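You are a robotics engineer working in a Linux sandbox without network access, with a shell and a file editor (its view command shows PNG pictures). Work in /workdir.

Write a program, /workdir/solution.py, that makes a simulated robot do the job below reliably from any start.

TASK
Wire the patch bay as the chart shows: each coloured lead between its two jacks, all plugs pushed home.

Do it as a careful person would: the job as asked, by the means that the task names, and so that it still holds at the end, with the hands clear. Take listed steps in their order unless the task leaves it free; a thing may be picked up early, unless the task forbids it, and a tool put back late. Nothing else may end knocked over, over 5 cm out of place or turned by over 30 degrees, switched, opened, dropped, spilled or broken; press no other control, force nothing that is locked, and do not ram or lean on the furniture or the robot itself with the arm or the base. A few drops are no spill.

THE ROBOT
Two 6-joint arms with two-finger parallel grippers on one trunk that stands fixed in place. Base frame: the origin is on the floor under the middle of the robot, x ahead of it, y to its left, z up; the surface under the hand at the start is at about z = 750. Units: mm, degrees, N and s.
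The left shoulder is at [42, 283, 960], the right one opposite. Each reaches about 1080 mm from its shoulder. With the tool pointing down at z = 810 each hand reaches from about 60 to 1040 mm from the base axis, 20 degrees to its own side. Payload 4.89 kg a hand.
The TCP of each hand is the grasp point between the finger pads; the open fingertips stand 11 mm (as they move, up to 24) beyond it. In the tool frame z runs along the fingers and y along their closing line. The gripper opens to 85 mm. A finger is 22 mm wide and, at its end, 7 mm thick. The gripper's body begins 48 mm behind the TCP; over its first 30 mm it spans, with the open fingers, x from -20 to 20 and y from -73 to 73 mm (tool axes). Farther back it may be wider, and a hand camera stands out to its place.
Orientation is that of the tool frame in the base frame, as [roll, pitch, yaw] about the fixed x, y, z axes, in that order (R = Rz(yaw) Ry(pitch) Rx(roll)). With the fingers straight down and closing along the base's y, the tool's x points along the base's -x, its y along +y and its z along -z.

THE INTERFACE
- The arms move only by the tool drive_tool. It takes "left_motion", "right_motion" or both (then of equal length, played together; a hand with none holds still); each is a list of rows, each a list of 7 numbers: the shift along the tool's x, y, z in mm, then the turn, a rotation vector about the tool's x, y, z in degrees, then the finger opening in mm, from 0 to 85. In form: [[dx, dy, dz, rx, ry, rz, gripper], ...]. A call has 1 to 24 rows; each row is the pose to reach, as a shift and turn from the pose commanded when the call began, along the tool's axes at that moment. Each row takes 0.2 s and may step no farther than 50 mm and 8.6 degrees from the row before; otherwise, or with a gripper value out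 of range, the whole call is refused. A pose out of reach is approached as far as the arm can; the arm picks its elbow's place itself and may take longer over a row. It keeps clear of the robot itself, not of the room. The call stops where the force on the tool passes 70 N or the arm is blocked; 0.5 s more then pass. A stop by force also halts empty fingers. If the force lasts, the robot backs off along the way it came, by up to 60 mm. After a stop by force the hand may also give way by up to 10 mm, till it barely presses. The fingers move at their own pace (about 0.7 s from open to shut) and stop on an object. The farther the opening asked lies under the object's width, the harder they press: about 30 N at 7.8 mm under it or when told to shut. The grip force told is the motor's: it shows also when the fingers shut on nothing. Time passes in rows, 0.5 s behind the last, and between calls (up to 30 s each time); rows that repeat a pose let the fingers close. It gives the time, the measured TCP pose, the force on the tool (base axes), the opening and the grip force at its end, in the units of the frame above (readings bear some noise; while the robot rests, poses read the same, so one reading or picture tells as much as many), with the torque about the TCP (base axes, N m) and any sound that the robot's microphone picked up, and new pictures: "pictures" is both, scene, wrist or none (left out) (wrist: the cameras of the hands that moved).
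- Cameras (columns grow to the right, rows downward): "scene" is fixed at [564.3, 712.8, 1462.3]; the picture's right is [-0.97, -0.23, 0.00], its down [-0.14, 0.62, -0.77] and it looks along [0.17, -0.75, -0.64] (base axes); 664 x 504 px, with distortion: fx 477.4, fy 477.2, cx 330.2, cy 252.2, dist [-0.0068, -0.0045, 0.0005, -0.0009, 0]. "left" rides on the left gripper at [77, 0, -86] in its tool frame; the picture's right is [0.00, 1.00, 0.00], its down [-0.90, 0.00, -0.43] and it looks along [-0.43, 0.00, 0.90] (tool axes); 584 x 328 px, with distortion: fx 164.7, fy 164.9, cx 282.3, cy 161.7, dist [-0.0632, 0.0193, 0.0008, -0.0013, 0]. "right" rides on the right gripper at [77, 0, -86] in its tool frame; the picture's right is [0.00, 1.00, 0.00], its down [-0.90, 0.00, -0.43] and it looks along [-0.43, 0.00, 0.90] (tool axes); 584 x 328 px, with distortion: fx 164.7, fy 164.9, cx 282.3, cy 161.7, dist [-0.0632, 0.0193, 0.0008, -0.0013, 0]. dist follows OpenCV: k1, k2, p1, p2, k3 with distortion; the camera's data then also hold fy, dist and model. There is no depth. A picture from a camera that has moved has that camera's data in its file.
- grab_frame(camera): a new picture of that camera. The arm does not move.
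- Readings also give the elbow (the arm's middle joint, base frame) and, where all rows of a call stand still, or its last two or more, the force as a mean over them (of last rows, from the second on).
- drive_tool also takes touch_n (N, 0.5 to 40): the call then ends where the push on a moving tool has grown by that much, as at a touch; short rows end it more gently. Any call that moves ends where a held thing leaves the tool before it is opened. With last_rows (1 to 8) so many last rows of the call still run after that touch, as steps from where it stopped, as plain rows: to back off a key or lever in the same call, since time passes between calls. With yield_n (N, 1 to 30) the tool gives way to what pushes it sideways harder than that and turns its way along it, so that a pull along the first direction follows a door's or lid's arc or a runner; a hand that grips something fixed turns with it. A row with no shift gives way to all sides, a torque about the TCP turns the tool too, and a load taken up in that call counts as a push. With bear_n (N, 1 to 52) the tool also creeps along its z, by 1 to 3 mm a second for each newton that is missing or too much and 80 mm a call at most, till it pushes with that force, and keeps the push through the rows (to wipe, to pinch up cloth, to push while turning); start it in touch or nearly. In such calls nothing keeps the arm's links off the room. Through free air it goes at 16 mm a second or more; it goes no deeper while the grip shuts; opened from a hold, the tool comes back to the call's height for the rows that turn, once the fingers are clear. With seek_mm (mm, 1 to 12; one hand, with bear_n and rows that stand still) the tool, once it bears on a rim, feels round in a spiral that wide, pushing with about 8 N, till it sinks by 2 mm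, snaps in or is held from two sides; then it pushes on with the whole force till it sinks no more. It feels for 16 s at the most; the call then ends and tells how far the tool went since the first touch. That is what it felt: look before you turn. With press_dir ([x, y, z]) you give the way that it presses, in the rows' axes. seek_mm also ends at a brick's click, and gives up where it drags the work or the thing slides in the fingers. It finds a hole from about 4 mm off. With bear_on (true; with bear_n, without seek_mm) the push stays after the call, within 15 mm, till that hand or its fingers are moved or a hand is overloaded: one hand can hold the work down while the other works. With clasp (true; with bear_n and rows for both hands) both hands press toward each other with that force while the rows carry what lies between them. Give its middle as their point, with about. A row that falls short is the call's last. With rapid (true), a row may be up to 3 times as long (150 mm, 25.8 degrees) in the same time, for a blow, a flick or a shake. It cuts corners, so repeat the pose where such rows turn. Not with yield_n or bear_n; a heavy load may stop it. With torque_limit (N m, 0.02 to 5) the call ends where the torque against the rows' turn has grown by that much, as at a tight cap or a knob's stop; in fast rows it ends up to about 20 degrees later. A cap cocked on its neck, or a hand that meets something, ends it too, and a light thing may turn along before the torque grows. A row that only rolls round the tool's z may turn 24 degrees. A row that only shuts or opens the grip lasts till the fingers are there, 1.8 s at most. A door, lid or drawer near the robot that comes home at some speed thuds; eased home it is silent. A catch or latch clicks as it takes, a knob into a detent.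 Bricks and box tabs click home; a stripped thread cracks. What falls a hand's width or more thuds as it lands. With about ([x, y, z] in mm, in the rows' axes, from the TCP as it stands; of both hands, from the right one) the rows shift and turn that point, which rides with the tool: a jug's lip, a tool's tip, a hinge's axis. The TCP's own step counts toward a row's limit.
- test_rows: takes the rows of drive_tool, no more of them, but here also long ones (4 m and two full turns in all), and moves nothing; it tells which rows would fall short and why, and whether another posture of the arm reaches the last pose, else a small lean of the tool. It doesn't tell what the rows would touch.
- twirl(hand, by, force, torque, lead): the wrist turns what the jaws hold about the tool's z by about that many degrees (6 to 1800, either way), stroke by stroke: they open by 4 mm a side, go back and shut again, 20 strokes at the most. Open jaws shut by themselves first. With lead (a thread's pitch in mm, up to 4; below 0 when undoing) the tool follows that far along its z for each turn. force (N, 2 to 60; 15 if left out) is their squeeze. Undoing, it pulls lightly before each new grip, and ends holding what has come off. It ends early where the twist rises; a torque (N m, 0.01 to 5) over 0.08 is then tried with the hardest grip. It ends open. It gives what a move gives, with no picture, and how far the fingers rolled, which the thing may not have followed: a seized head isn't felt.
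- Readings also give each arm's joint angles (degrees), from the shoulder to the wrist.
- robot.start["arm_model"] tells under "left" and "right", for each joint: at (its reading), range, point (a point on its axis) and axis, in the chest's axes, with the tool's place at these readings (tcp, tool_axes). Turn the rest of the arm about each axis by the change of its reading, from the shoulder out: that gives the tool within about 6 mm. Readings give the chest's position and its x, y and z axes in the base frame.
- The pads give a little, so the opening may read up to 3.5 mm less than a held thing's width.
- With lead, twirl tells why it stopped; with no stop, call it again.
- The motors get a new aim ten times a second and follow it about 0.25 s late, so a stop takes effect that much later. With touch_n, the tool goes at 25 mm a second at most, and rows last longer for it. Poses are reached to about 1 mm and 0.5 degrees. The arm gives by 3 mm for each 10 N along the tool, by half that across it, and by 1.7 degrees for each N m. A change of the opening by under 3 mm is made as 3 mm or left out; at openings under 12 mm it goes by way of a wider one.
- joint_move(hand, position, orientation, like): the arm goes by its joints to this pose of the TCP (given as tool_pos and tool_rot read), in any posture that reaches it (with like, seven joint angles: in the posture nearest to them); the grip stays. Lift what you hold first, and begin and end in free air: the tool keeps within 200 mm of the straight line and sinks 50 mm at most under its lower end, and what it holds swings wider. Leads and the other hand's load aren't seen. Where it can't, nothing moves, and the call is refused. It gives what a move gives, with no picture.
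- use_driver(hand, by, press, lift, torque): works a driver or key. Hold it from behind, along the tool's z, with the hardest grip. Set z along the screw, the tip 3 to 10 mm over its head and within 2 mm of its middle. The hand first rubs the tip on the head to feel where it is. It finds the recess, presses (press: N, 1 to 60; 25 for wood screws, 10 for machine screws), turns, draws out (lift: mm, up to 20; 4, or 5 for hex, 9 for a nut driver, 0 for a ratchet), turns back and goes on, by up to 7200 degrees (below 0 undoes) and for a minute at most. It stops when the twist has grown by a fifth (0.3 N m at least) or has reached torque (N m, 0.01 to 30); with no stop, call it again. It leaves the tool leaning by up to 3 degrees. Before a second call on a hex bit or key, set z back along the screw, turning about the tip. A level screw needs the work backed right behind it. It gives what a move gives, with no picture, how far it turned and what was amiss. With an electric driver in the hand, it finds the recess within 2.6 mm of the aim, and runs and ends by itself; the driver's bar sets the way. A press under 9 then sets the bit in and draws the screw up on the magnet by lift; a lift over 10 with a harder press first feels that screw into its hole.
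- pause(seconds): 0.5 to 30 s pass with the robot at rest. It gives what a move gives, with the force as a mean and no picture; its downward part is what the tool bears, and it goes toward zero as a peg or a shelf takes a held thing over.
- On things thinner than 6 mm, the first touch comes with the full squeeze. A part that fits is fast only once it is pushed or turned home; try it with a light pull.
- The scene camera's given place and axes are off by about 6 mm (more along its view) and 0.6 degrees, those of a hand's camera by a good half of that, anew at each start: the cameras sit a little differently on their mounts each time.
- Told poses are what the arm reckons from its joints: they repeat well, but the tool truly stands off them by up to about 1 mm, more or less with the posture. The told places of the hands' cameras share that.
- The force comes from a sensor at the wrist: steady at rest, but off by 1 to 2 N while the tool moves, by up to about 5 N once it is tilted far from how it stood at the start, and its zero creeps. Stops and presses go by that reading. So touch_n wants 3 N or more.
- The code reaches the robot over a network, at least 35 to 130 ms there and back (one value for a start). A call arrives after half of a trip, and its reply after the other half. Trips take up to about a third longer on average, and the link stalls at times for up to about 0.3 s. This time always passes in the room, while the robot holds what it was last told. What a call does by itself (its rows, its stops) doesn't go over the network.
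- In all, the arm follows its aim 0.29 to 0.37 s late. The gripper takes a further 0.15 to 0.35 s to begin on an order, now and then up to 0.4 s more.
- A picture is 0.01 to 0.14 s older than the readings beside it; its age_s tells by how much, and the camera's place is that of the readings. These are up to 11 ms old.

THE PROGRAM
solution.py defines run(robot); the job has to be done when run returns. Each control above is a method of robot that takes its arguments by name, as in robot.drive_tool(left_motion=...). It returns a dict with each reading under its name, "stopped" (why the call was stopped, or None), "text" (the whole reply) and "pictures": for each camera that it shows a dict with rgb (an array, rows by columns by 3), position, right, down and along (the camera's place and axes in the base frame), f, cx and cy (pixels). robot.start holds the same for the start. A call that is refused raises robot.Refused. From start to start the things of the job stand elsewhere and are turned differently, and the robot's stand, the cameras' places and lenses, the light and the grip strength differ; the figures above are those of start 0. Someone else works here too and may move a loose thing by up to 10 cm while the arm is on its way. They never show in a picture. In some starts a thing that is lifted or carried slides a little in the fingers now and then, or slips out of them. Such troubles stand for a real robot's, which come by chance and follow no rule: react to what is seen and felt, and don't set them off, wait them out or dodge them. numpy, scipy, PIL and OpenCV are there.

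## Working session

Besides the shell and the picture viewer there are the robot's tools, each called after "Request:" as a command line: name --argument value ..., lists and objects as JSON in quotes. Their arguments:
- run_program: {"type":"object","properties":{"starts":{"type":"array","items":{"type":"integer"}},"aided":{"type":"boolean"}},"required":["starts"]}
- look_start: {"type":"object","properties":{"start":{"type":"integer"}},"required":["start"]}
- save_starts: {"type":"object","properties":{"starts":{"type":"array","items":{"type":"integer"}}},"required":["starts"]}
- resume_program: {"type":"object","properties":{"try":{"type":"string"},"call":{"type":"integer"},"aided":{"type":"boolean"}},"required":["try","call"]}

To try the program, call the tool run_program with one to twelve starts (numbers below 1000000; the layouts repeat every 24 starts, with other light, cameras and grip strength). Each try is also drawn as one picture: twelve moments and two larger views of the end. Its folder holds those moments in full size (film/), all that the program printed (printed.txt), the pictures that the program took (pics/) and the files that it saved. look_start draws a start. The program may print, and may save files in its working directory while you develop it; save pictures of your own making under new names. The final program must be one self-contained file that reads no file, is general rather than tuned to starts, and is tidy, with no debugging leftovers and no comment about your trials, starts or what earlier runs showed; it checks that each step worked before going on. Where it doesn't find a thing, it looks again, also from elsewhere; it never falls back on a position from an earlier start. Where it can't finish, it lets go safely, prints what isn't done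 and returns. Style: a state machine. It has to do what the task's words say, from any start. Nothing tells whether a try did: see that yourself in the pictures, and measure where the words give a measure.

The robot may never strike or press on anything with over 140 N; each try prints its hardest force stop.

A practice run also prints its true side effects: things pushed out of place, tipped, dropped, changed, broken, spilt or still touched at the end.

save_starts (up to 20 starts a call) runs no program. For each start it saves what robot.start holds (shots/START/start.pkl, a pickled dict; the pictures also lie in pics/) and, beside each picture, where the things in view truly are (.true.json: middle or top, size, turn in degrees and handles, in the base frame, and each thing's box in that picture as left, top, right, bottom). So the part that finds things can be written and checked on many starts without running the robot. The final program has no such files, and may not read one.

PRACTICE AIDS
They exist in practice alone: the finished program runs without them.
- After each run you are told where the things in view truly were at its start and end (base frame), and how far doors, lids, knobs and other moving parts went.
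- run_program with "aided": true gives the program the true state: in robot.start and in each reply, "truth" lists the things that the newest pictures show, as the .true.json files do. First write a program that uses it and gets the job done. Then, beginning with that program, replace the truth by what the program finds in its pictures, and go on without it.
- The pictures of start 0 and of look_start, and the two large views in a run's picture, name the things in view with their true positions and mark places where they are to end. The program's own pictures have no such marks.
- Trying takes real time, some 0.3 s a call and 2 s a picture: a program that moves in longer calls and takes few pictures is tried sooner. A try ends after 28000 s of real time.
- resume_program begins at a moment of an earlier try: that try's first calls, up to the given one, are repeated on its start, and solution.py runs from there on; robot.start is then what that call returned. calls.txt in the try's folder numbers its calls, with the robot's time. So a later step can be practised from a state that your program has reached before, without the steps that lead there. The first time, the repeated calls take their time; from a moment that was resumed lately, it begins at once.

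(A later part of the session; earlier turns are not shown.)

```bash
cd /workdir; cat parts/f_arm.py parts/g_space.py
```

```text
# ----------------------------------------------------------------------- arms

OPEN, NARROW, SHUT = 28.0, 20.0, 0.0


def straight(p0, R0, p1, R1, step=20.0, turn_step=6.0):
    """Poses along a straight line, without the first."""
    turn = spin_of(R0.T @ R1)
    n = int(max(1, np.ceil(np.linalg.norm(p1 - p0) / step), np.ceil(np.linalg.norm(turn) / turn_step)))
    t = np.arange(1, n + 1)[:, None] / n
    return p0 + (p1 - p0) * t, R0 @ spin(turn * t)


class Arm:
    """One arm: its latest readings, its moves and its camera."""

    def __init__(self, robot, name):
        self.robot, self.name = robot, name
        self.kinematics = Kinematics(robot.start, name)
        self.camera = Camera(name, robot.start["pictures"][name])
        self.sounds = []
        self.read(robot.start)
        self.opening = min(85.0, self.width)
        self.parked = False
        self.stand_by()

    def read(self, reply):
        self.p = np.array(reply[self.name + "_tool_pos"], float)
        self.R = Rotation.from_euler("xyz", reply[self.name + "_tool_rot"], degrees=True).as_matrix()
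        self.force = np.array(reply[self.name + "_ft_force"], float)
        self.width = float(reply[self.name + "_gripper_width"])
        self.sounds += [line for line in reply.get("text", "").splitlines() if line.startswith("heard")]
        self.q, _, joints = self.kinematics.solve(self.p, self.R)
        self.links = arm_links(self.kinematics.base, joints, self.p, self.R)
        self.reply = reply  #D

    def stand_by(self):
        """Notes the room that the arm takes up here, where it waits whenever the other one works."""
        hand = [self.p, self.p - 80 * self.R[:, 2], self.p + self.R @ CAMERA_AT]
        self.waiting = cKDTree(np.concatenate([link_balls(self.links)[0], hand]))

    @property
    def span(self):
        """The opening of the hand's shape to reckon with."""
        return next(width for width in (14.0, NARROW, OPEN, 85.0) if width > min(self.width, 85.0) - 3.0)

    def heard(self, sound):
        return any(sound in line for line in self.sounds)

    def drive(self, rows, **options):
        """Plays the rows; gives the reason if the arm was stopped."""
        try:
            reply = self.robot.drive_tool(**{self.name + "_motion": rows}, pictures="none", **options)
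        except self.robot.Refused as refusal:
            raise Setback(f"a move was refused: {refusal}") from refusal
        self.parked = False
        before = len(self.sounds)  #D
        self.read(reply)
        if len(self.sounds) > before: note("    sound", self.sounds[before:])  #D
        return reply["stopped"]

    def row(self, shift, turn):
        """A row for a shift and a turn given in base axes."""
        return [*map(float, self.R.T @ shift), *map(float, self.R.T @ turn), float(self.opening)]

    def follow(self, places, axes, **options):
        """Goes through the poses; gives the reason if the arm was stopped."""
        poses = list(zip(places, axes))
        while poses:
            poses = list(zip(*straight(self.p, self.R, *poses[0], 45.0, 8.0))) + poses[1:]
            batch, poses = poses[:24], poses[24:]
            stopped = self.drive([self.row(p - self.p, spin_of(R @ self.R.T)) for p, R in batch], **options)
            if stopped:
                return stopped
            if np.linalg.norm(self.p - batch[-1][0]) > 20:
                return "the arm fell short"
        return None

    def move(self, places, axes, **options):
        stopped = self.follow(places, axes, **options)
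        if stopped:
            raise Setback(stopped)

    def line(self, p, R=None, step=15.0, **options):
        self.move(*straight(self.p, self.R, p, self.R if R is None else R, step), **options)

    def creep(self, places, axes, limit):
        """Goes slowly through the poses, and gives up where something resists with the given force."""
        poses = list(zip(places, axes))
        for _ in range(3):
            before = self.force
            stopped = self.follow(*zip(*poses), touch_n=limit)
            if not stopped:
                return
            note("    creep stop", stopped[:90], (self.force - before).round(1), self.p.round())  #D
            if "force" not in stopped:
                break
            nearest = np.argmin([np.linalg.norm(p - self.p) + 2 * np.linalg.norm(spin_of(R @ self.R.T)) for p, R in poses])
            poses = poses[nearest:]
        raise Setback(stopped)

    def settle(self, p, R):
        """Takes out what is left between the measured pose and the wanted one."""
        for _ in range(2):
            if np.linalg.norm(self.p - p) < 0.5 and np.linalg.norm(spin_of(self.R.T @ R)) < 0.5:
                return
            self.line(p, R)

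    def wait(self, seconds):
        self.read(self.robot.pause(seconds=seconds))

    def grip(self, opening):
        if opening != self.opening:
            self.opening = opening
            self.drive([self.row(np.zeros(3), np.zeros(3))] * 3)


# ------------------------------------------------------------ room to move in

BLOCKED = 1000.0


def penalty(gap, berth, limit=0.0):
    """Nothing for a gap that exceeds the limit by the berth, BLOCKED and more for one under the limit."""
    return 6.0 * ramp(gap, limit + berth, limit) ** 2 + (gap < limit) * (BLOCKED + 10.0 * (limit - gap))


class Clutter:
    """Beads that the hand must not touch, beads of cords that give way, and zones to stay out of."""

    def __init__(self, rigid, soft, zones=None):
        self.rigid, self.soft = np.concatenate([NO_BEADS, *rigid]), np.concatenate([NO_BEADS, *soft])
        self.strict, self.zones = zones is not None, zones or []
        self.tree = cKDTree(np.concatenate([self.rigid[:, :3], self.soft[:, :3], [[0.0, 0.0, -1e4]]]))

    def plus(self, rigid=(), soft=()):
        return Clutter([self.rigid, *rigid], [self.soft, *soft])

    def distance(self, points, most):
        return np.minimum(self.tree.query(points, distance_upper_bound=most)[0], most)


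class Space:
    """Everything that the arms must keep clear of, and what it costs to come near it."""

    def __init__(self, arms, table):
        self.arms, self.table = arms, table
        self.bay = self.chart = None
        self.lying = {}
        self.seated = {}
        self.loose = {}
        self.chance = np.random.default_rng(0)

    def jacks_of(self, colour):
        return [jack for jack, holder in self.seated.items() if holder == colour]

    def spans(self):
        """The two ends on the panel of each lead that is wired."""
        ends = ([self.bay.jack(jack) for jack in self.jacks_of(colour)] for colour in dict.fromkeys(self.seated.values()))
        return [pair for pair in ends if len(pair) == 2]

    def fixtures(self):
        """The bay and the chart; until they are found, a block over the middle of the table stands in for them."""
        if self.bay is None or self.chart is None:
            table = self.table
            return [table.block((table.front + 120, table.back), (table.right + 200, table.left - 200), (0.0, 280.0))]
        return [self.bay.box(), self.chart.box(12.0)]

    def clutter(self, without=None, strict=False):
        """The leads. Strictly, a zone round each standing one is closed, since the hand could hook its cord."""
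        rigid = [lead.beads for colour, lead in self.lying.items() if colour != without]
        soft, zones = [], []
        for colour in sorted(set(self.seated.values()) - {without}):
            plugs = [seated_plug(self.bay, jack) for jack in self.jacks_of(colour)]
            rigid += [plug.beads()[:6] for plug in plugs]
            if len(plugs) == 1:
                plugs.append(self.loose[colour])
                rigid.append(self.loose[colour].beads())
            cord = arch(*plugs)
            soft += [cord, beads(np.linspace(cord[:11:2, :3], cord[:-12:-2, :3], 5)[1:-1], 0.0)]
            feet = flat([plug.at(TIP) for plug in plugs] + [cord[13, :3]])
            axes = frame(UP, feet[1] - feet[0] + 1e-3)
            low, high, doubt = (feet @ axes).min(0), (feet @ axes).max(0), 24.0 if plugs[1].score else 55.0
            zones.append(Box(axes @ (low + high) / 2 + UP * (PANEL_Z + ARCH_HEIGHT / 2), axes, (high - low) / 2 + [doubt, doubt, ARCH_HEIGHT / 2]))
        return Clutter(rigid, soft, zones if strict else None)

    def cost(self, arm, p, R, opening, clutter, berth=6.0, load=None):
        """The cost of each tool pose; `load` gives the balls that a carried lead fills at such poses."""
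        shape = np.broadcast_shapes(p.shape[:-1], R.shape[:-2])
        p, R = np.broadcast_to(p, shape + (3,)).reshape(-1, 3), np.broadcast_to(R, shape + (3, 3)).reshape(-1, 3, 3)
        _, room, joints = arm.kinematics.solve(p, R)
        cost = 2.0 * ramp(room, 15.0, 0.0) ** 2 + (room < 0) * (BLOCKED - 10.0 * room)
        boxes = self.table.surroundings()[1:] + self.fixtures() + clutter.zones
        reachable = np.flatnonzero(room >= 0)
        for k in range(0, len(reachable), 500):
            part = reachable[k:k + 500]
            cost[part] += (self._arm_cost(arm, p[part], R[part], joints[part], clutter, boxes)
                           + self._hand_cost(p[part], R[part], hand_shape(opening), clutter, boxes, berth))
            if load is not None:
                cost[part] += self._load_cost(*load(p[part], R[part]), clutter, boxes)
        return cost.reshape(shape)

    def _arm_cost(self, arm, p, R, joints, clutter, boxes):
        balls, radii = link_balls(arm_links(arm.kinematics.base, joints, p, R))
        gap = (np.min([box.distance(balls) for box in boxes] + [balls[..., 2] - TABLE_Z], axis=0) - radii).min(1)
        hand = np.stack([p - 20 * R[..., 2], p - 90 * R[..., 2], p + R @ (CAMERA_AT - [10, 0, 10])], 1)
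        own = segment_distance(hand, joints[:, None, 0], joints[:, None, 1]).min(1) - 100.0
        other = next(a for a in self.arms if a is not arm)
        apart = other.waiting.query(np.concatenate([balls[:, 5:], hand], 1), distance_upper_bound=190.0)[0].min(1) - 125.0
        leads = (clutter.distance(balls[:, -13:], 90.0) - radii[-13:]).min(1)
        return penalty(np.min([gap, own, apart], axis=0), 22.0, 6.0) + 2 * ramp(leads, 30.0, 0.0) + 10 * ramp(leads, 5.0, -20.0)

    def _hand_cost(self, p, R, shape, clutter, boxes, berth):
        corners = p[:, None] + shape.corners @ R.transpose(0, 2, 1)
        cost = penalty(corners[..., 2].min(1) - TABLE_Z, max(berth - 6.0, 0.01))
        middle = p - 55 * R[..., 2]
        gap = np.full(len(p), FAR)
        for box in boxes:
            near = box.distance(middle) < 135 + berth
            gap[near] = np.minimum(gap[near], box.distance(corners[near]).min(1, initial=FAR))

        def gaps(things):
            inside = np.all((things[:, :3] > middle.min(0) - 170) & (things[:, :3] < middle.max(0) + 170), axis=1)
            local = (things[inside, :3] - p[:, None]).astype(np.float32) @ R.astype(np.float32)
            return shape.distance(local) - things[inside, 3], things[inside, 3]

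        rims = beads(np.concatenate([box.rim(10.0) for box in self.fixtures()] + [box.rim(20.0) for box in clutter.zones]), 0.0)
        cost += penalty(np.minimum(gap, gaps(rims)[0].min(1, initial=FAR)), berth, 0.5)
        cost += penalty(gaps(clutter.rigid)[0].min(1, initial=FAR), 2.0 + berth, -1.0)
        soft, radii = gaps(clutter.soft)
        return cost + (np.maximum(berth - soft, 0.0) / (2.0 + 1.5 * radii + berth)).sum(1)

    def _load_cost(self, balls, radii, clutter, boxes):
        dragging = ramp((balls[..., 2] - radii).min(1), TABLE_Z + 10.0, TABLE_Z - 30.0) * (3.0 if clutter.strict else 0.3)
        balls = np.maximum(balls, [-np.inf, -np.inf, TABLE_Z])
        gap = (np.min([box.distance(balls) for box in boxes], axis=0) - radii).min(1)
        leads = (clutter.distance(balls, 90.0) - radii).min(1)
        return (np.minimum(penalty(gap, 25.0, -8.0), np.inf if clutter.strict else 4.0) + 2.0 * ramp(leads, 12.0, -15.0)
                + dragging + 1.5 * ramp(self.table.margin(balls).min(1), 70.0, -30.0) ** 2)

    def viewpoint(self, arm, points, distances, elevations, taken=()):
        """A pose from which the hand camera shows the points, unlike the views taken: (cost, place, axes)."""
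        clutter = self.clutter(strict=True)
        points = points[spread_out(points, np.linalg.norm(points - points.mean(0), axis=1), np.ptp(points, axis=0).max() / 4, 12)]
        target = points.mean(0)
        around = np.array([heading(azimuth) * np.cos(np.radians(elevation)) + UP * np.sin(np.radians(elevation))
                           for azimuth in np.arange(0.0, 360.0, 20.0) for elevation in elevations])
        eyes = target + np.concatenate([around * distance for distance in distances])
        sight = unit(target - eyes)
        R = frame(sight, UP)[:, None] @ spin(UP * np.arange(0.0, 360.0, 45.0)[:, None]) @ spin([0.0, CAMERA_TILT - 18.0, 0.0])
        p = eyes[:, None] - R @ CAMERA_AT

        local = ((points - p[..., None, :]) @ R - CAMERA_AT) @ CAMERA_AXES
        x, y = np.abs(local[..., 0] / local[..., 2]), local[..., 1] / local[..., 2]
        framed = (x < 1.3) & (y > -0.88) & (y < np.minimum(0.8, 0.55 * np.maximum(x - 0.2, 0.0)))
        ways = unit(eyes[:, None] - points)
        before = points[:, None] + ways[:, :, None] * np.arange(16.0, 130.0, 6.0)[:, None]
        behind = points[:, None] - ways[:, :, None] * np.arange(0.0, 240.0, 15.0)[:, None]
        hidden = 0.7 * ramp(clutter.distance(before, 20.0).min(-1), 14.0, 6.0)
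        if self.bay is not None and self.chart is not None:
            on_chart = (self.chart.box(5.0).distance(behind) < 0) & (behind[..., 2] > TABLE_Z)
            hidden = np.max([hidden, on_chart.any(-1), *((box.distance(before) < 0).any(-1) for box in self.fixtures())], axis=0)
        cost = 10.0 * (1 - framed * (1 - hidden[:, None])).mean(-1) + np.linalg.norm(eyes - target, axis=1)[:, None] / 60
        cost += np.abs(arm.kinematics.solve(p, R)[0] - arm.q).max(-1) / 90
        for view in taken:
            place, axes = view.pose()
            apart = angle_between(sight, target - place)
            cost += 7.0 * ramp(np.minimum(apart, 180 - apart), 65.0, 5.0)[:, None] ** 2
            cost += ramp(angle_between(R[..., 1], axes[:, 0]), 90.0, 0.0)
        cost += self.cost(arm, p, R, OPEN, clutter, 18.0)
        best = np.unravel_index(np.argmin(cost), cost.shape)
        return cost[best], p[best], R[best]

    def rest_pose(self, arm):
        """Drawn back with the fingers down, as far from the middle of the table as the room allows."""
        middle = self.table.point(self.table.front + 200, (self.table.left + self.table.right) / 2)
        ahead = heading(bearing(middle - arm.kinematics.base) + np.arange(-75.0, 76.0, 5.0))
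        p = flat(arm.kinematics.base) + 400 * ahead + UP * 1130.0
        R = frame(-UP, -ahead)
        cost = self.cost(arm, p, R, 85.0, self.clutter(strict=True), 30.0) - np.linalg.norm(p - middle, axis=1) / 100
        cost += 5.0 * ramp(np.abs(bearing(ahead)), 35.0, 55.0)
        return p[np.argmin(cost)], R[np.argmin(cost)]

    def mark(self, view, looker=None):
        """Notes which pixels of a view show an arm, the chart or the bay."""
        directions = sphere(30)
        for arm in self.arms:
            if arm is not looker:
                for a, b, radius, _ in arm.links + [(arm.p, arm.p - 150 * arm.R[:, 2], 45.0, 0)]:
                    body = np.linspace(a, b, 5)[:, None] + radius * directions
                    view.clear *= 1 - view.cover(body.reshape(-1, 3))
        if self.chart is not None:
            view.on_chart = view.cover(self.chart.box(4.0).rim(10.0))
        if self.bay is not None:
            top = self.bay.box().rim(10.0)
            view.on_bay = view.cover(np.concatenate([top, top - UP * BAY_HEIGHT]), 1)
        return view


class Route:
    """A way through free air. Only its first and last stretch, straight out and in, may pass close to standing leads.

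    A hand with a load never rolls, since that would wind the lead round the fingers."""
    STEP, TURN_STEP, STEP_COST, STOP_COST = 18.0, 6.0, 0.06, 0.4

    def __init__(self, space, arm, p, R, load):
        self.space, self.arm, self.load, self.kinematics = space, arm, load, arm.kinematics
        self.lenient, self.strict = space.clutter(), space.clutter(strict=True)
        self.nodes, self.exits, self.priced = [arm.q, self.kinematics.solve(p, R)[0]], set(), {}
        self.path = [0, 1]
        if self.leg(0, 1).max() > 0.3:
            self.add_exits()
            for spread in (1.0, 1.6, 2.2, 1.3):
                self.add_stopovers(spread)
                self.path = self.search()
                if self.path:
                    break
            else:
                raise Setback("no free way was found")
        note("    route", arm.name, self.path, [(self.leg(i, j).sum().round(1), self.leg(i, j).max().round(1)) for i, j in itertools.pairwise(self.path)])  #D

    def price(self, places, axes, clutter):
        return self.space.cost(self.arm, places, axes, self.arm.span, clutter, 16.0, self.load)

    def posed(self, q, i, j, share):
        """The poses at these joint readings; with a load, tilted so far from the tilt at one node to that at another."""
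        places, axes = self.kinematics.pose(q)
        if self.load:
            first, last = self.kinematics.pose(np.array([self.nodes[i], self.nodes[j]]))[1][:, 2]
            axes = swing(turned(axes, first + (last - first) * share), UP) @ axes
        return places, axes

    def sweep(self, i, j, step, turn_step):
        a, b, share = self.nodes[i], self.nodes[j], np.linspace(0, 1, 61)
        places, axes = self.posed(np.linspace(a, b, 61), i, j, share[:, None])
        turns = np.degrees(np.linalg.norm(np.diff(axes, axis=0), axis=(1, 2)) / np.sqrt(2))
        run = np.r_[0.0, np.cumsum(np.maximum(np.linalg.norm(np.diff(places, axis=0), axis=1) / step, turns / turn_step))]
        share = np.interp(np.linspace(0, run[-1], int(run[-1]) + 2)[1:], run, share)[:, None]
        return self.posed(a + (b - a) * share, i, j, share)

    def leg(self, i, j):
        """The costs along a leg. An arm that stands too close to something may draw back from it."""
        places, axes = self.sweep(i, j, self.STEP, self.TURN_STEP)
        cost = self.price(places, axes, self.lenient if (i, j) in self.exits else self.strict)
        if i == 0 and (i, j) in self.exits:
            excused = self.price(self.arm.p, self.arm.R, self.lenient)
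            cost = np.where((cost >= BLOCKED) & (cost < excused + 15.0) & (np.arange(len(cost)) < 5), cost % BLOCKED / 20 + 6.0, cost)
        jumps = np.abs(np.diff(np.r_[[self.nodes[i]], self.kinematics.solve(places, axes)[0]], axis=0)).max(1)
        return cost + self.STEP_COST + BLOCKED * (jumps > 40.0)

    def add_free(self, places, axes, count):
        tries = self.kinematics.solve(places, axes)[0]
        detour = sum(np.abs(tries - end).max(1) for end in self.nodes[:2])
        merit = -self.price(places, axes, self.strict) - detour / 80
        free, first = merit > -BLOCKED, len(self.nodes)
        self.nodes += list(tries[free][spread_out(places[free], merit[free], 55.0, count)])
        return range(first, len(self.nodes))

    def add_exits(self):
        for end in (0, 1):
            place, axes = self.kinematics.pose(self.nodes[end])
            ways = [-flat(axes[:, 2]), self.space.table.axes[:, 1]]
            shifted = np.array([place + UP * up + way * out for up in (0, 50, 110, 190, 260) for out in (0, 70, 150, 240)
                                for way in ways[:1 + (out > 0 and up > 0)]][1:])
            nodes = self.add_free(shifted, np.broadcast_to(axes, (len(shifted), 3, 3)), 9)
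            self.exits |= {(node, 1) if end else (0, node) for node in nodes}

    def add_stopovers(self, spread):
        chance, (a, b) = self.space.chance, self.nodes[:2]
        share = np.clip(chance.uniform(-0.3, 1.3, (200, 1)), 0.0, 1.0)
        tries = a + (b - a) * share + spread * chance.uniform([-20, -45, -20, -25, -15, -30], [20, 0, 45, 25, 15, 30], (200, 6))
        self.add_free(*self.posed(tries, 0, 1, np.clip(share + chance.uniform(-0.5, 0.5, (200, 1)), 0.0, 1.0)), 14)

    def search(self):
        """The cheapest path, if there is one. Each leg is priced only once it lies on the path that looks best."""
        places, axes = self.kinematics.pose(np.array(self.nodes))
        own = self.price(places, axes, self.strict)
        turns = np.degrees(np.linalg.norm(axes[:, None] - axes, axis=(2, 3)) / np.sqrt(2))
        steps = np.maximum(np.linalg.norm(places[:, None] - places, axis=2) / self.STEP, turns / self.TURN_STEP)
        weights = self.STOP_COST + 1.5 * self.STEP_COST * steps + 0.5 * own[:, None] + own + BLOCKED * (own[:, None] >= BLOCKED)
        fresh = sorted(self.exits)
        while True:
            self.priced.update({leg: self.STOP_COST + self.leg(*leg).sum() for leg in fresh if leg not in self.priced})
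            for leg, weight in self.priced.items():
                weights[leg] = weight
            total, before = csgraph.dijkstra(weights, indices=0, return_predecessors=True)
            if total[1] >= BLOCKED:
                return None
            path = [1]
            while path[0] != 0:
                path.insert(0, int(before[path[0]]))
            fresh = [leg for leg in itertools.pairwise(path) if leg not in self.priced]
            if not fresh:
                return path

    def poses(self, pace):
        legs = [self.sweep(i, j, 40.0 * pace, 7.4 * pace) for i, j in itertools.pairwise(self.path)]
        return map(np.concatenate, zip(*legs))
```

```bash
cd /workdir; cat parts/h_plan.py parts/i_seat.py
```

```text
# --------------------------------------------------------------------- grasps

PAD_CORNER = np.array([-11.0, 0.0, 23.7])
SLANTS = {35.0: 0.0, 45.0: 1.0, 28.0: 1.0}
CARRYING_SLANTS = ((32, False), (42, False), (55, False), (70, False), (90, False), (58, True), (72, True))
LEANS = np.arange(0.0, 360.0, 15.0)
SKIM = 8.0
HOVER = 90.0


def grasp_pose(centre, axis, inward, slant, depth):
    """The pose that pinches a rod with the tool's z at `slant` to it and a pad's corner `depth` past its axis."""
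    s = np.radians(slant)
    R = frame(axis * np.cos(s) + inward * np.sin(s), axis)
    return centre + inward * depth + axis * (11.0 - 22.0 * np.sin(s)) - R @ PAD_CORNER, R


def backed_off(p, R, share=1.0):
    """Where the hand stands before it goes in for a grasp, and after it has let go."""
    return p + share * (20.0 * UP - 45.0 * R[..., 2])


def approach_cost(space, arm, p, R, opening, clutter, berth=6.0):
    return np.max([space.cost(arm, backed_off(p, R, share), R, opening, clutter, berth) for share in (0.0, 0.3, 0.65, 1.0)], axis=0)


class Hold:
    """How a plug sits in the hand."""

    def __init__(self, slant, depth):
        p, R = grasp_pose(np.zeros(3), -UP, heading(0.0), slant, depth)
        self.centre, self.axis = -R.T @ p, -R.T @ UP

    @property
    def tip(self):
        return self.centre + TIP * self.axis

    def plug(self, arm):
        return Plug(arm.p + arm.R @ self.centre, arm.R @ self.axis)

    def upright(self, tips, leans):
        """Poses that hold the plug upright with its tip at the given places, the hand leaning the given ways."""
        R = frame(-UP, heading(leans)) @ frame(self.axis, [1.0, 0.0, 0.0]).T
        return tips - R @ self.tip, R


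@dataclasses.dataclass
class Grasp:
    """One way to pinch a plug or, where there is no plug, a cord. `rest` points to the rest of the lead."""
    arm: Arm
    plug: Plug
    centre: np.ndarray
    axis: np.ndarray
    inward: np.ndarray
    rest: np.ndarray
    slant: float
    depth: float
    opening: float = OPEN
    mirrored: bool = False
    length: float = LEG + TIP + 15.0
    cost: float = 0.0

    @property
    def side(self):
        """Where the rest of the lead lies, in degrees round the pinched part from the side that the hand is on."""
        return np.degrees(np.arctan2(self.rest @ np.cross(self.axis, self.inward), -self.rest @ self.inward))

    def pose(self, centre=None, axis=None):
        """The hand's pose; with a centre and an axis given, for the same grasp on a part that lies there."""
        where = (self.centre, self.axis, self.inward) if centre is None else (centre, axis, -UP)
        p, R = grasp_pose(*where, self.slant, self.depth)
        return p, R * [-1.0, -1.0, 1.0] if self.mirrored else R

    def onto(self, plug):
        """The same grasp on the plug as it was seen anew."""
        axis = plug.axis * np.sign(self.axis @ self.plug.axis)
        depth = min(self.depth, plug.centre[2] - TABLE_Z - 1.0) if self.inward[2] < -0.9 else self.depth
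        return dataclasses.replace(self, plug=plug, centre=plug.centre, axis=axis, inward=frame(axis, self.inward)[:, 0], depth=depth)

    def load(self, p, R):
        """Balls that cover the lead when it hangs from the hand at these poses."""
        place, axes = self.pose()
        held = p + R @ axes.T @ (self.centre - place)
        if self.plug is None:
            return held[:, None] - UP * np.linspace(40.0, self.length - 20.0, 6)[:, None], np.full(6, 30.0)
        axis, aside = R @ axes.T @ self.plug.axis, R @ axes.T @ frame(self.axis, self.rest)[:, 0]
        way = unit(0.45 * aside - axis)
        loose, bend = held + 95.0 * flat(way) + UP * (160.0 * way[:, 2:] - 200.0), held - 80.0 * axis
        balls = [held + 36.0 * axis, bend, (bend + loose) / 2 + 30.0 * UP, loose + 50.0 * UP, loose + 10.0 * UP, loose - 28.0 * UP]
        return np.stack(balls, 1), np.array([8.0, 12.0, 20.0, 20.0, 20.0, 20.0])

    def laying(self, bends, ways, steps):
        """Poses that lay the hanging lead out with its bend at the given places and its tips pointing the given ways.

        The tips touch first, then the hand sinks away from them and keeps the cord drawn."""
        left, side = np.cross(UP, ways), np.copysign(1.0, self.side)
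        if self.plug is None:
            centres, axes, run, rise, power = bends, -side * left, 0.75 * self.length, 0.92 * self.length, 1.6
        else:
            sense = np.sign(self.axis @ self.plug.axis)
            centres, axes = bends + LEG * ways - sense * side * LEG_GAP / 2 * left, sense * ways
            run, rise, power = 185.0, 248.0, 2.6
        p, R = self.pose(flat(centres) + UP * (TABLE_Z + self.depth + 2.5), axes)
        share = np.linspace(1.0, 0.0, steps)[:, None]
        places = p[..., None, :] + ways[..., None, :] * run * share ** power + UP * rise * share
        return places, np.repeat(R[..., None, :, :], steps, axis=-3)


def feasible(space, grasps, clutter):
    """Those of one arm's grasps that can be reached, with their costs; the fingers open less where room is short."""
    p, R = map(np.array, zip(*(grasp.pose() for grasp in grasps)))
    wide, narrow = (approach_cost(space, grasps[0].arm, p, R, opening, clutter) for opening in (OPEN, NARROW))
    return [dataclasses.replace(grasp, opening=OPEN if a <= b else NARROW, cost=grasp.cost + min(a, b))
            for grasp, a, b in zip(grasps, wide, narrow + 2.0) if min(a, b) < BLOCKED]


def beside(own, centre, axis, ahead, behind):
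    """A lead's beads without those that belong between the fingers."""
    return own[segment_distance(own[:, :3], centre + ahead * axis, centre - behind * axis) > 9.0]


def wiring_grasps(space, arm, plug, rest, clutter):
    """Grasps from which the plug can be pushed into a jack."""
    down = frame(plug.axis, [1e-3, 0.0, -1.0])[:, 0]
    ways = [(down, 6.0, 0.5)] + [(spin(plug.axis * roll) @ down, 9.0, 0.0) for roll in LEANS]
    return feasible(space, [Grasp(arm, plug, plug.centre, plug.axis, inward, rest, slant, depth, cost=extra + SLANTS[slant])
                            for slant in SLANTS for inward, depth, extra in ways], clutter)


def cord_holds(lead):
    """Places where a lying cord runs clearly: (point, direction, way to the rest, distance from the bend)."""
    cord = lead.cord[lead.cord[:, 3] < 4.5, :3]
    if len(cord) == 0:
        return
    stout = np.average(lead.beads[:, :3], axis=0, weights=np.maximum(lead.beads[:, 3] - CORD_R, 0.01) ** 3)
    out = np.linalg.norm(cord - stout, axis=1)
    bend = cord[out > out.max() - 4.0].mean(0)
    for k, point in enumerate(cord):
        near, off = flat(cord[np.linalg.norm(cord - point, axis=1) < 17.0] - point), np.linalg.norm(point - bend)
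        _, spread, axes = np.linalg.svd(near - near.mean(0))
        if (off < 30.0 or k % 2) and len(near) > 2 and spread[1] < 0.4 * spread[0] and np.linalg.norm(near.mean(0)) < 6.0:
            yield point, axes[0], cord.mean(0) - point, 1.15 * off


def carrying_grasps(space, arm, lead, others):
    """Grasps by which a lead on the table can be laid somewhere else."""
    rods = [Grasp(arm, plug, plug.centre, plug.axis, -UP, lead.rest(plug), 0.0, 9.0) for plug in lead.plugs]
    rods += [Grasp(arm, None, point, axis, -UP, rest, 0.0, 13.0, length=Grasp.length + off, cost=1.5 + off / 15)
             for point, axis, rest, off in cord_holds(lead)]
    found = []
    for rod in rods:
        depth = min(rod.centre[2] - TABLE_Z - 1.0, rod.depth)
        cost = rod.cost + (0.0 if rod.plug else 1.5 * ramp(depth, 6.0, 2.0))
        grasps = [dataclasses.replace(rod, axis=sign * rod.axis, inward=frame(rod.axis, -UP)[:, 0], slant=slant, depth=depth,
                                      mirrored=mirrored, cost=cost + abs(slant - 65.0) / 40)
                  for sign in (1, -1) for slant, mirrored in CARRYING_SLANTS]
        own = beside(lead.beads, rod.centre, rod.axis, *((TIP, 60.0) if rod.plug else (28.0, 28.0)))
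        stiff = (own[:, 3] > 3.0) | (rod.plug is not None)
        found += feasible(space, grasps, others.plus([own[stiff]], [own[~stiff]]))
    return sorted(found, key=lambda grasp: grasp.cost)


# ------------------------------------------------------- plans at the patch bay

def seating_cost(space, arm, hold, jack, clutter, heights):
    """For each lean, the cost of coming down over the jack, pushing the plug home and letting go."""
    p, R = hold.upright(space.bay.jack(jack) - UP * SHAFT, LEANS)
    coming = [space.cost(arm, p + UP * height, R, 14.0, clutter) for height in heights]
    return approach_cost(space, arm, p, R, NARROW, clutter) + 0.5 * np.max(coming, axis=0)


class Transfer:
    """The cheapest ways to skim a lead's second plug to its jack, round the leads that already stand."""

    def __init__(self, space, arm, hold, anchor, jack, clutter):
        self.hold = hold
        bay = space.bay
        cells = bay.jack(anchor) + np.array([bay.axes @ [PITCH / 2 * i, ROW_GAP / 4 * j, 0.0]
                                             for i in range(-15, 16) for j in range(-9, 10)])
        reach = max(115.0, np.linalg.norm(bay.jack(jack) - bay.jack(anchor)) + 25.0)
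        self.cells = cells = cells[np.linalg.norm(cells - bay.jack(anchor), axis=1) < reach]
        first = seated_plug(bay, anchor)
        clutter = clutter.plus([first.beads()[:6]], [beads(first.at(-np.arange(35.0, 100.0, 10.0)), 4.0)])
        final = seating_cost(space, arm, hold, jack, clutter, [SHAFT])
        self.to_go = np.full((len(cells), len(LEANS)), np.inf)
        if final.min() >= BLOCKED:
            return
        toward = angle_between(heading(LEANS), (bay.jack(anchor) - cells)[:, None] + 1e-6 * UP)
        cost = space.cost(arm, *hold.upright(cells[:, None] + UP * SKIM, LEANS), 14.0, clutter) + 5.0 * ramp(toward, 90.0, 20.0)
        cost += 25.0 * ramp(np.linalg.norm(cells - bay.jack(anchor), axis=1), 32.0, 16.0)[:, None]
        index = np.arange(cost.size).reshape(cost.shape)
        a, b = np.array(sorted(cKDTree(cells).query_pairs(27.0))).T
        for one, other in space.spans():
            cost += 8.0 * ramp(segment_distance(cells, one, other), 24.0, 10.0)[:, None]
            across = (cells - one) @ np.cross(UP, other - one)
            under = (across[a] * across[b] <= 0) & (segment_distance((cells[a] + cells[b]) / 2, one, other) < 14.0)
            a, b = a[~under], b[~under]
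        steps = np.linalg.norm(cells[a] - cells[b], axis=1)[:, None] / 20.0 * np.ones(len(LEANS))
        starts = np.r_[index[a].ravel(), index.ravel()]
        ends = np.r_[index[b].ravel(), np.roll(index, 1, axis=1).ravel()]
        weights = np.r_[steps.ravel(), np.full(cost.size, 0.8)] * (0.2 + 0.15 * (cost.ravel()[starts] + cost.ravel()[ends]))
        free = np.maximum(cost.ravel()[starts], cost.ravel()[ends]) < BLOCKED
        goal, landing = self.cell(bay.jack(jack)), final < BLOCKED
        graph = sparse.coo_matrix((np.r_[weights[free], 0.01 + (final + 0.5 * cost[goal])[landing]],
                                   (np.r_[starts[free], index[goal, landing]], np.r_[ends[free], [cost.size] * landing.sum()])),
                                  shape=(cost.size + 1,) * 2)
        to_go, self.onward = csgraph.dijkstra(graph.tocsr(), False, cost.size, return_predecessors=True)
        self.to_go = to_go[:-1].reshape(cost.shape) + 0.5 * cost

    def cell(self, points):
        return np.argmin(np.linalg.norm(flat(self.cells - points[..., None, :]), axis=-1), axis=-1)

    def path(self, cell, lean):
        """The tip's places and the leans from the given state to the jack."""
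        states = [cell * len(LEANS) + lean]
        while self.onward[states[-1]] != self.to_go.size:
            states.append(self.onward[states[-1]])
        cells, leans = np.divmod(states, len(LEANS))
        return self.cells[cells] + UP * SKIM, LEANS[leans]


def lean_of(R, axis):
    """The way the hand leans once the plug it holds has been turned upright."""
    return bearing(swing(axis, -UP) @ -R[:, 2])


def nearest_lean(degrees):
    return np.rint(degrees / 15.0).astype(int) % len(LEANS)


def lift_for(plug):
    """The shift that takes a loose plug off the panel, or out of a jack, so that it can be turned upright."""
    way = -plug.axis if plug.axis[2] < -0.8 else UP
    return way * max(PANEL_Z + SKIM + TIP - plug.centre[2], 4.0) / way[2]


class Options:
    """What it costs to seat a lead's first plug, by arm, slant, the hand's lean and where the second plug comes to stand.

    The hand leans to the front right, over the empty part of the bay, and the second plug stands to the front left."""
    LANDING = -125.0

    def __init__(self, space, colour, jack, tried):
        bay, clutter = space.bay, space.clutter(colour)
        again = sum(1.5 * ramp(np.abs(wrap(LEANS - lean)), 15.0, 0.0) for lean in tried)
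        self.seating = {(arm, slant): again + seating_cost(space, arm, Hold(slant, 6.0), jack, clutter, [SHAFT, 75.0, SHAFT + HOVER])
                        for arm in space.arms for slant in SLANTS}
        spots = bay.jack(jack) + HANG_GAP * heading(LEANS)
        column = spots[:, None] + UP * np.arange(20.0, 150.0, 15.0)[:, None]
        crowded = 10.0 * ramp(clutter.distance(column, 40.0).min(1), 28.0, 8.0)
        off_panel = 12.0 * ramp(bay.box().distance(spots - UP * BAY_HEIGHT / 2), -22.0, 0.0)
        self.landing = crowded + off_panel + (wrap(LEANS - bay.yaw - self.LANDING) / 15.0) ** 2

    def best(self, arm, slant, side):
        """(cost, lean) with the second plug hanging `side` degrees round from the way the hand leans."""
        costs = self.seating[arm, slant] + self.landing[nearest_lean(LEANS + side)]
        return costs.min(), LEANS[np.argmin(costs)]

    def least(self):
        return min(self.best(arm, slant, -90.0)[0] + SLANTS[slant] for arm, slant in self.seating)


# ------------------------------------------------------------ laying a lead down

def laid_out(bends, ways):
    """Points along leads at rest, with their bends at the given places and their tips pointing the given ways."""
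    along = np.r_[0.0, np.repeat(np.linspace(20.0, LEG + TIP, 8), 2)][:, None]
    across = np.r_[0.0, np.tile([-LEG_GAP / 2, LEG_GAP / 2], 8)][:, None]
    return bends[..., None, :] + along * ways[..., None, :] + across * np.cross(UP, ways)[..., None, :]


class Places:
    """Where a lead can be laid in the clear, the best place first; with options, so that it is easy to wire from there."""

    def __init__(self, space, colour, options=None):
        self.space, self.clutter, table = space, space.clutter(colour), space.table
        spots = np.array([table.point(depth, side, BARREL_R) for depth in np.arange(table.front + 45, table.front + 480, 25.0)
                          for side in np.arange(table.right + 150, table.left - 60, 40.0)])
        middles, ways = np.repeat(spots, len(LEANS), axis=0), np.tile(heading(LEANS), (len(spots), 1))
        bends = middles - ways * (LEG + TIP) / 2
        points = laid_out(bends, ways)
        gap = np.min([box.distance(points) for box in space.fixtures()] + [table.margin(points) - 20.0], axis=(0, 2))
        gap[gap > 14.0] = np.minimum(gap[gap > 14.0], self.clutter.distance(points[gap > 14.0], 90.0).min(1) - 15.0)
        bends, ways, middles, cost = (values[gap > 14.0] for values in (bends, ways, middles, penalty(gap, 40.0, 14.0)))
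        if options is None:
            along, across, _ = ((middles - space.bay.centre) @ space.bay.axes).T
            cost += 6.0 * ramp(np.abs(along), 330.0, 230.0) * (across < 0)
        else:
            cost += self._wiring_cost(options, bends, ways)
        order = np.argsort(cost)[:400]
        self.bends, self.ways, self.costs = bends[order], ways[order], cost[order]

    def _wiring_cost(self, options, bends, ways):
        centres = bends + LEG * ways + LEG_GAP / 2 * np.cross(UP, ways) + 10.0 * UP
        cost = np.full(len(bends), BLOCKED)
        for arm in self.space.arms:
            wiring = options.best(arm, 35.0, -90.0)[0]
            open_to = np.flatnonzero(cost > wiring)
            poses = {skew: grasp_pose(centres[open_to], ways[open_to] @ spin(UP * skew), -UP, 35.0, 6.0) for skew in (-20.0, 0.0, 20.0)}
            taking = [np.minimum(self.space.cost(arm, *pose, OPEN, self.clutter, 12.0), 12.0 if skew else BLOCKED) for skew, pose in poses.items()]
            cost[open_to] = np.minimum(cost[open_to], wiring + np.mean(taking, axis=0))
        return cost

    def choose(self, grasp):
        """The best place for a lead that is held so: (cost, bend, way of its tips)."""
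        if len(self.costs) == 0:
            return np.inf, None, None
        places, axes = grasp.laying(self.bends, self.ways, 4)
        laying = self.space.cost(grasp.arm, places, axes, OPEN, self.clutter).max(1)
        arriving = self.space.cost(grasp.arm, places[:, 0], axes[:, 0], OPEN, self.space.clutter(strict=True), 16.0)
        turning = np.abs(grasp.arm.kinematics.solve(places[:, 0], axes[:, 0])[0] - grasp.arm.kinematics.solve(*grasp.pose())[0]).max(1)
        costs = self.costs + np.maximum(laying, arriving) + turning / 150 + np.linalg.norm(self.bends - grasp.centre, axis=1) / 400
        best = np.argmin(costs)
        return costs[best], self.bends[best], self.ways[best]


def plan_move(space, colour, options=None):
    """The best way to lay a lead somewhere else: (cost, grasp, bend, way of its tips)."""
    places, best = Places(space, colour, options), (np.inf, None, None, None)
    for arm in space.arms:
        for grasp in carrying_grasps(space, arm, space.lying[colour], places.clutter)[:14]:
            if grasp.cost + places.costs.min(initial=np.inf) >= best[0]:
                break
            cost, bend, way = places.choose(grasp)
            if grasp.cost + cost < best[0]:
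                best = (grasp.cost + cost, grasp, bend, way)
    return best


# ------------------------------------------------------- pushing a plug home

class Seating:
    """Feels a held plug into a jack and pushes it until it snaps home."""
    FOUND, PAST_MOUTH, TOO_DEEP = 4.0, 13.0, SHAFT + 4.0
    FEEL_N, ENTER_N, HOME_N = 6.0, 13.0, 28.0
    PECKS = [(0, 0), (1, 0), (1, 180), (1, 60), (1, 240), (1, 120), (1, 300), (2, 0), (2, 180),
             (1.73, 30), (1.73, 210), (1.73, 150), (1.73, 330), (1.73, 90), (1.73, 270)]

    def __init__(self, arm, hold, mouth, lean):
        self.arm, self.hold, self.mouth, self.lean = arm, hold, mouth, lean
        self.zero = arm.force

    @property
    def depth(self):
        return self.mouth[2] - self.hold.plug(self.arm).at(TIP)[2]

    @property
    def force(self):
        return self.arm.force - self.zero

    @property
    def home(self):
        return self.arm.heard("snap")

    def step(self, shift, turn=np.zeros(3)):
        """A small move; it turns the plug about the jack's mouth."""
        shift = shift + (spin(turn) - np.eye(3)) @ (self.arm.p - self.mouth + 3.0 * UP)
        stopped = self.arm.drive([self.arm.row(shift, turn)] * 2)
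        note("      seat", ((self.hold.plug(self.arm).at(TIP) - self.mouth) @ frame(UP, heading(self.lean))).round(1), "F", (self.force @ frame(UP, heading(self.lean))).round(1), turn.round(1) if turn.any() else "")  #D
        if stopped and not self.home:
            raise Setback(stopped)

    def press(self, push, steps=14):
        """Goes down, giving way sideways, until the plug stalls under the given push."""
        for _ in range(steps):
            if self.home or self.depth > self.TOO_DEEP:
                return
            before = self.depth
            self.step(0.15 * flat(self.force) - UP * np.clip(0.3 * (push - self.force[2]), -2.0, 3.0))
            if self.force[2] > 0.75 * push and self.depth - before < 0.35 and np.linalg.norm(flat(self.force)) < 2.5:
                return

    def relax(self):
        self.step(self.force * [0.15, 0.15, 0.25])

    def find_mouth(self):
        for ring, way in self.PECKS:
            p, R = self.hold.upright(self.mouth + 3.4 * ring * heading(self.lean + way) + 4.0 * UP, self.lean)
            self.arm.line(p, R, step=10.0)
            self.arm.settle(p, R)
            self.step(np.zeros(3))
            self.zero = self.arm.force
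            self.arm.follow(*straight(p, R, p - 14.0 * UP, R, 2.0), touch_n=4.5)
            self.press(self.FEEL_N, 4)
            note("     peck", ring, way, round(self.depth, 1))  #D
            if self.depth > self.FOUND:
                return
            self.step(UP * (3.0 + self.depth + 0.3 * self.force[2]))
        raise Setback("the plug does not find its jack")

    def straighten(self):
        """Tilts a plug that wedges in the mouth, one way after the other, for as long as that lets it in deeper."""
        ways = collections.deque(heading(self.lean + np.array([90.0, -90.0, 0.0, 180.0])))
        best, best_tilt, tilt, misses = self.depth, np.zeros(3), np.zeros(3), 0
        while best < self.PAST_MOUTH and not self.home:
            if misses == len(ways) or np.linalg.norm(best_tilt) > 14.0:
                raise Setback("the plug wedges in its jack")
            trial = best_tilt + ways[0] * np.clip(11.0 / max(best - 6.0, 1.0), 1.5, 3.5)
            self.step(UP * (self.depth - 4.5 + 0.3 * self.force[2]))
            self.step(np.zeros(3), trial - tilt)
            tilt = trial
            self.press(self.ENTER_N)
            if self.depth > best + 0.3:
                best, best_tilt, misses = self.depth, tilt, 0
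            else:
                ways.rotate(-1)
                misses += 1

    def run(self):
        self.arm.sounds.clear()
        try:
            self.find_mouth()
            self.press(self.ENTER_N)
            self.straighten()
            self.press(self.HOME_N, 16)
        finally:
            self.relax()
        if not self.home:
            raise Setback("the plug did not snap home")
```

```bash
cd /workdir; cat parts/j_work.py; cat devhead.py
```

```text
# ---------------------------------------------------------- moving and looking

class Work:
    """The moves and the looks that the job's steps are made of."""

    def __init__(self, robot):
        self.robot = robot
        pictures = robot.start["pictures"]
        self.arms = [Arm(robot, name) for name in ("left", "right")]
        self.scene = Camera("scene", pictures["scene"])
        views = [View(self.scene, pictures["scene"])] + [View(arm.camera, pictures[arm.name], arm.width) for arm in self.arms]
        self.space = Space(self.arms, Table(views))

    def go(self, arm, p, R, load=None):
        """Takes one arm through free air, with the other out of its way."""
        for other in self.arms:
            if other is not arm:
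                self.park(other)
        arm.move(*Route(self.space, arm, p, R, load).poses(0.55 if load else 1.0))

    def park(self, arm):
        if not arm.parked:
            arm.move(*Route(self.space, arm, *self.space.rest_pose(arm), None).poses(1.0))
            arm.grip(OPEN)
            arm.stand_by()
            arm.parked = True

    def overview(self):
        """A view from the scene camera with both arms drawn back."""
        for arm in sorted(self.arms, key=lambda arm: arm.p[2]):
            self.park(arm)
        return self.look()

    def look(self, arm=None):
        """A new view from a hand's camera, or from the scene camera."""
        camera = arm.camera if arm else self.scene
        reply = self.robot.grab_frame(camera=camera.name)
        view = self.space.mark(View(camera, reply["pictures"][camera.name], arm.width if arm else None), arm)
        dump(view, reply, arm, self.space)  #D
        return view

    def look_at(self, points, distances, elevations, taken=(), arms=None):
        """A view of the points unlike those taken, by the same arm as they, or else by the arm that is best placed."""
        arms = arms or [arm for arm in self.arms if not taken or arm.camera is taken[0].camera]
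        plans = [(*self.space.viewpoint(arm, points, distances, elevations, taken), arm) for arm in arms]
        cost, p, R, arm = min(plans, key=lambda plan: plan[0] + 1.5 * plan[3].parked)
        note("   look_at", arm.name, [round(plan[0], 1) for plan in plans], p.round())  #D
        if cost >= BLOCKED:
            raise Setback("there is no place to look from")
        self.go(arm, p, R)
        arm.grip(OPEN)
        return self.look(arm)

    def sweep(self):
        """Views of the whole table: from the scene camera, then from the hands, one stretch after the other."""
        table = self.space.table
        yield self.overview()
        yield self.look()
        for side in np.linspace(table.left - 170, table.right + 170, 5):
            for depth in (table.front + 130, table.front + 400):
                patch = plane_grid(table.point(depth, side), table.axes, (110, 140), 70.0).reshape(-1, 3)
                with contextlib.suppress(Setback):
                    yield self.look_at(patch, (300.0, 380.0, 460.0), (40.0, 55.0, 70.0))

    def find_fixtures(self, view):
        """Takes the chart and the bay from a wide view; tells whether the bay is new or has been moved."""
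        space, table = self.space, self.space.table
        middle, square = (table.left + table.right) / 2, bearing(table.axes[:, 0]) - 90.0
        chart, strength = search_chart(view, table.point(table.front + 400, middle), 360, square + np.arange(-44.0, 45.0, 2.0))
        note("   fixtures: chart", chart.foot.round(), round(chart.yaw, 1), round(strength, 3))  #D
        if strength > 0.5:
            space.chart = chart
        bay, strength = search_bay(view, table.point(table.front + 280, middle), 320, square + np.arange(-44.0, 45.0), space.seated)
        before = search_bay(view, space.bay.centre, 8.0, [space.bay.yaw], space.seated)[1] if space.bay else 0.0
        note("   fixtures: bay", bay.centre.round(), round(bay.yaw, 1), round(strength, 3), round(before, 3))  #D
        moved = strength > max(0.025, 1.08 * before) and (space.bay is None or np.abs(bay.jacks() - space.bay.jacks()).max() > 12.0)
        if moved:
            space.bay = bay
        space.mark(view, next((arm for arm in self.arms if arm.camera is view.camera), None))
        return moved

    def view_bay(self, count, taken=(), arms=None):
        views = list(taken)
        for _ in range(count):
            views.append(self.look_at(self.space.bay.jacks(), (170.0, 210.0, 260.0, 320.0), (52.0, 66.0, 80.0), views, arms))
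        return views

    def locate_bay(self, arms=None):
        """Finds the bay's exact place with a hand's camera; gives the views taken."""
        space, views = self.space, self.view_bay(2, arms=arms)
        bay, strength = max((search_bay(view, space.bay.centre, 56.0, space.bay.yaw + np.arange(-4.0, 4.1, 0.5), space.seated, 1.0)
                             for view in views), key=lambda match: match[1])
        note("   locate", (bay.centre - space.bay.centre).round(1), round(bay.yaw - space.bay.yaw, 1), round(strength, 3))  #D
        if strength < 0.03:
            raise Setback("the bay is not where it seemed to be")
        space.bay = bay
        self.track_bay(views)
        return views

    def calibrate(self, arm):
        """Learns from views of the jacks how this arm's camera sits."""
        space, views = self.space, self.view_bay(3, self.locate_bay([arm]), [arm])
        for _ in range(2):
            sightings = [sighting for view in views for sighting in sight_jacks(view, space.bay, 7.0, space.seated)]
            if len(sightings) < 16:
                raise Setback("too few jacks show")
            space.bay = fit_bay(sightings, space.bay, arm.camera)
            note("   calibrate", arm.name, len(sightings), space.bay.centre.round(1), round(space.bay.yaw, 2), arm.camera.mount.round(2))  #D

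    def align_scene(self):
        """Corrects the scene camera's place by where it shows the bay."""
        view, bay = self.overview(), self.space.bay
        seen, strength = search_bay(view, bay.centre, 24.0, [bay.yaw], self.space.seated, 1.0)
        if strength > 0.02:
            self.scene.mount[:3] += view.told_axes.T @ (bay.centre - seen.centre)
        note("   align", (bay.centre - seen.centre).round(1), round(strength, 3))  #D

    def track_bay(self, views):
        """Follows the bay, which is not fixed, by the jacks that the views show."""
        space = self.space
        sightings = [s for view in views for s in sight_jacks(view, space.bay, 6.0, space.seated)]
        if len(sightings) > 1:
            bay = fit_bay(sightings, space.bay)
            note("   bay", len(sightings), (bay.centre - space.bay.centre).round(1), round(bay.yaw - space.bay.yaw, 2))  #D
            space.bay = bay

    def sense_leads(self, views, colours, centre=None):
        """Updates the leads that lie on the table: all over it, or closely and with their plugs round a centre."""
        space, table = self.space, self.space.table
        close = centre is not None
        step = 1.5 if close else 3.0
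        floor = (plane_grid(flat(centre) + UP * LYING_Z, table.axes, (240, 240), step) if close else
                 plane_grid(table.point(table.front + 290, (table.left + table.right) / 2, BARREL_R), table.axes,
                            (350, (table.left - table.right) / 2), step))
        outside = (table.margin(floor) < -15) | (floor @ table.axes[:, 0] > table.front + 630) | (space.bay.box().distance(floor) < 1)
        floor[outside] = np.nan
        for colour in sorted(colours, key=lambda c: c == "white"):
            cord = trace_lead(views, colour, floor, step)
            if colour == "white":
                for plug in (plug for other, lead in space.lying.items() if other != colour for plug in lead.plugs):
                    cord = cord[plug.distance(cord[:, :3]) > 6.0]
            plugs = lying_plugs(views, colour, cord) if close else []
            known = space.lying.pop(colour, None)
            if known:
                shown = np.sum([view.sample(known.beads[:, :3], view.layer(colour, True))[:, 1] > 0.9 for view in views], axis=0)
                within = np.abs((known.beads[:, :3] - centre) @ table.axes).max(1) < 236 if close else True
                unseen = known.beads[~(within & (shown > 0))]
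                if len(unseen) and len(cord):
                    gaps = cKDTree(cord[:, :2]).query(unseen[:, :2])[0]
                    if gaps.min() < 60:
                        unseen = unseen[gaps > 12]
                    elif len(cord) > 0.6 * len(unseen) and (plugs or not close):
                        unseen = NO_BEADS
                    else:
                        cord, plugs = NO_BEADS, []
                cord = np.concatenate([cord, unseen])
            if len(cord) > 5:
                space.lying[colour] = Lead(cord, plugs)
        show(views, space)  #D


import pickle as _pk, time as _tm, os as _os, traceback as _tb
_D = {"t": 0.0, "n": 0, "log": None, "t0": _tm.time(), "calls": 0}
np.set_printoptions(suppress=True, linewidth=200, legacy="1.25") if np.__version__ >= "2" else np.set_printoptions(suppress=True, linewidth=200)
def note(*a):
    if _D["log"] is None: _D["log"] = open("log.txt", "w")
    print(f"[{_D['t']:6.1f} c{_D['calls']} p{_D['n']}]", *a, file=_D["log"], flush=True)
def watch(robot):
    for name in ("drive_tool", "grab_frame", "pause"):
        def wrapped(*a, _f=getattr(robot, name), **k):
            r = _f(*a, **k); _D["t"] = r.get("time_s", _D["t"]); _D["calls"] += 1
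            if r.get("stopped") and "touch_n" not in k: note("    STOPPED", r["stopped"])
            return r
        setattr(robot, name, wrapped)
def _truth(truth, col):
    out = []
    for t in truth or []:
        if t["name"] == col + " plug":
            y = np.radians(t["yaw"]); ti = np.radians(t["tilt"])
            a = np.array([np.sin(y) * np.sin(ti), -np.cos(y) * np.sin(ti), -np.cos(ti)])
            out.append((np.array(t["centre"]) - 9 * a, a))
    return out
def against(p, view, colour):
    truth = _truth(getattr(view, "truth", None), colour)
    if not truth: return "-"
    c, a = min(truth, key=lambda q: np.linalg.norm(q[0] - p.centre)); d = p.centre - c; al = d @ a
    return f"TRUE along {al:.1f} off {(d - al * a).round(1)} ang {angle_between(a, p.axis):.1f}"
def dump(view, reply, arm, space):
    _D["n"] += 1; view.n = _D["n"]; view.truth = reply.get("truth"); _os.makedirs("d", exist_ok=True)
    d = {k: v for k, v in reply["pictures"][view.camera.name].items() if k != "rgb"}
    d.update(truth=view.truth, cam=view.camera.name, mount=view.camera.mount.copy(), gain=view.camera.gain, mat_level=view.camera.mat_level,
             arms={a.name: (a.p, a.R, a.width) for a in space.arms}, seated=dict(space.seated),
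             loose={c: (p.centre, p.axis) for c, p in space.loose.items()},
             lying={c: (l.cord, [(p.centre, p.axis) for p in l.plugs]) for c, l in space.lying.items()},
             bay=space.bay and (space.bay.centre, space.bay.yaw), chart=space.chart and (space.chart.foot, space.chart.yaw), table=vars(space.table))
    _pk.dump(d, open(f"d/{view.n:03d}.pkl", "wb"))
    cv2.imwrite(f"d/{view.n:03d}.png", reply["pictures"][view.camera.name]["rgb"][..., ::-1])
def show(views, space):
    for v in views:
        im = np.ascontiguousarray((np.clip(v.rgb, 0, 1) * 255).astype(np.uint8)[..., ::-1])
        px = lambda p: tuple(np.clip(v.project(p), -5000, 5000).round().astype(int).tolist())
        ps = list(space.loose.values())
        for l in space.lying.values():
            for b in l.cord: cv2.circle(im, px(b[:3]), 1, (255, 0, 255), -1)
            ps += l.plugs
        for p in ps:
            cv2.line(im, px(p.at(-16.)), px(p.at(16.)), (255, 255, 0), 1); cv2.circle(im, px(p.at(TIP)), 2, (0, 255, 255), 1)
        cv2.imwrite(f"d/o{v.n:03d}.jpg", im)
```

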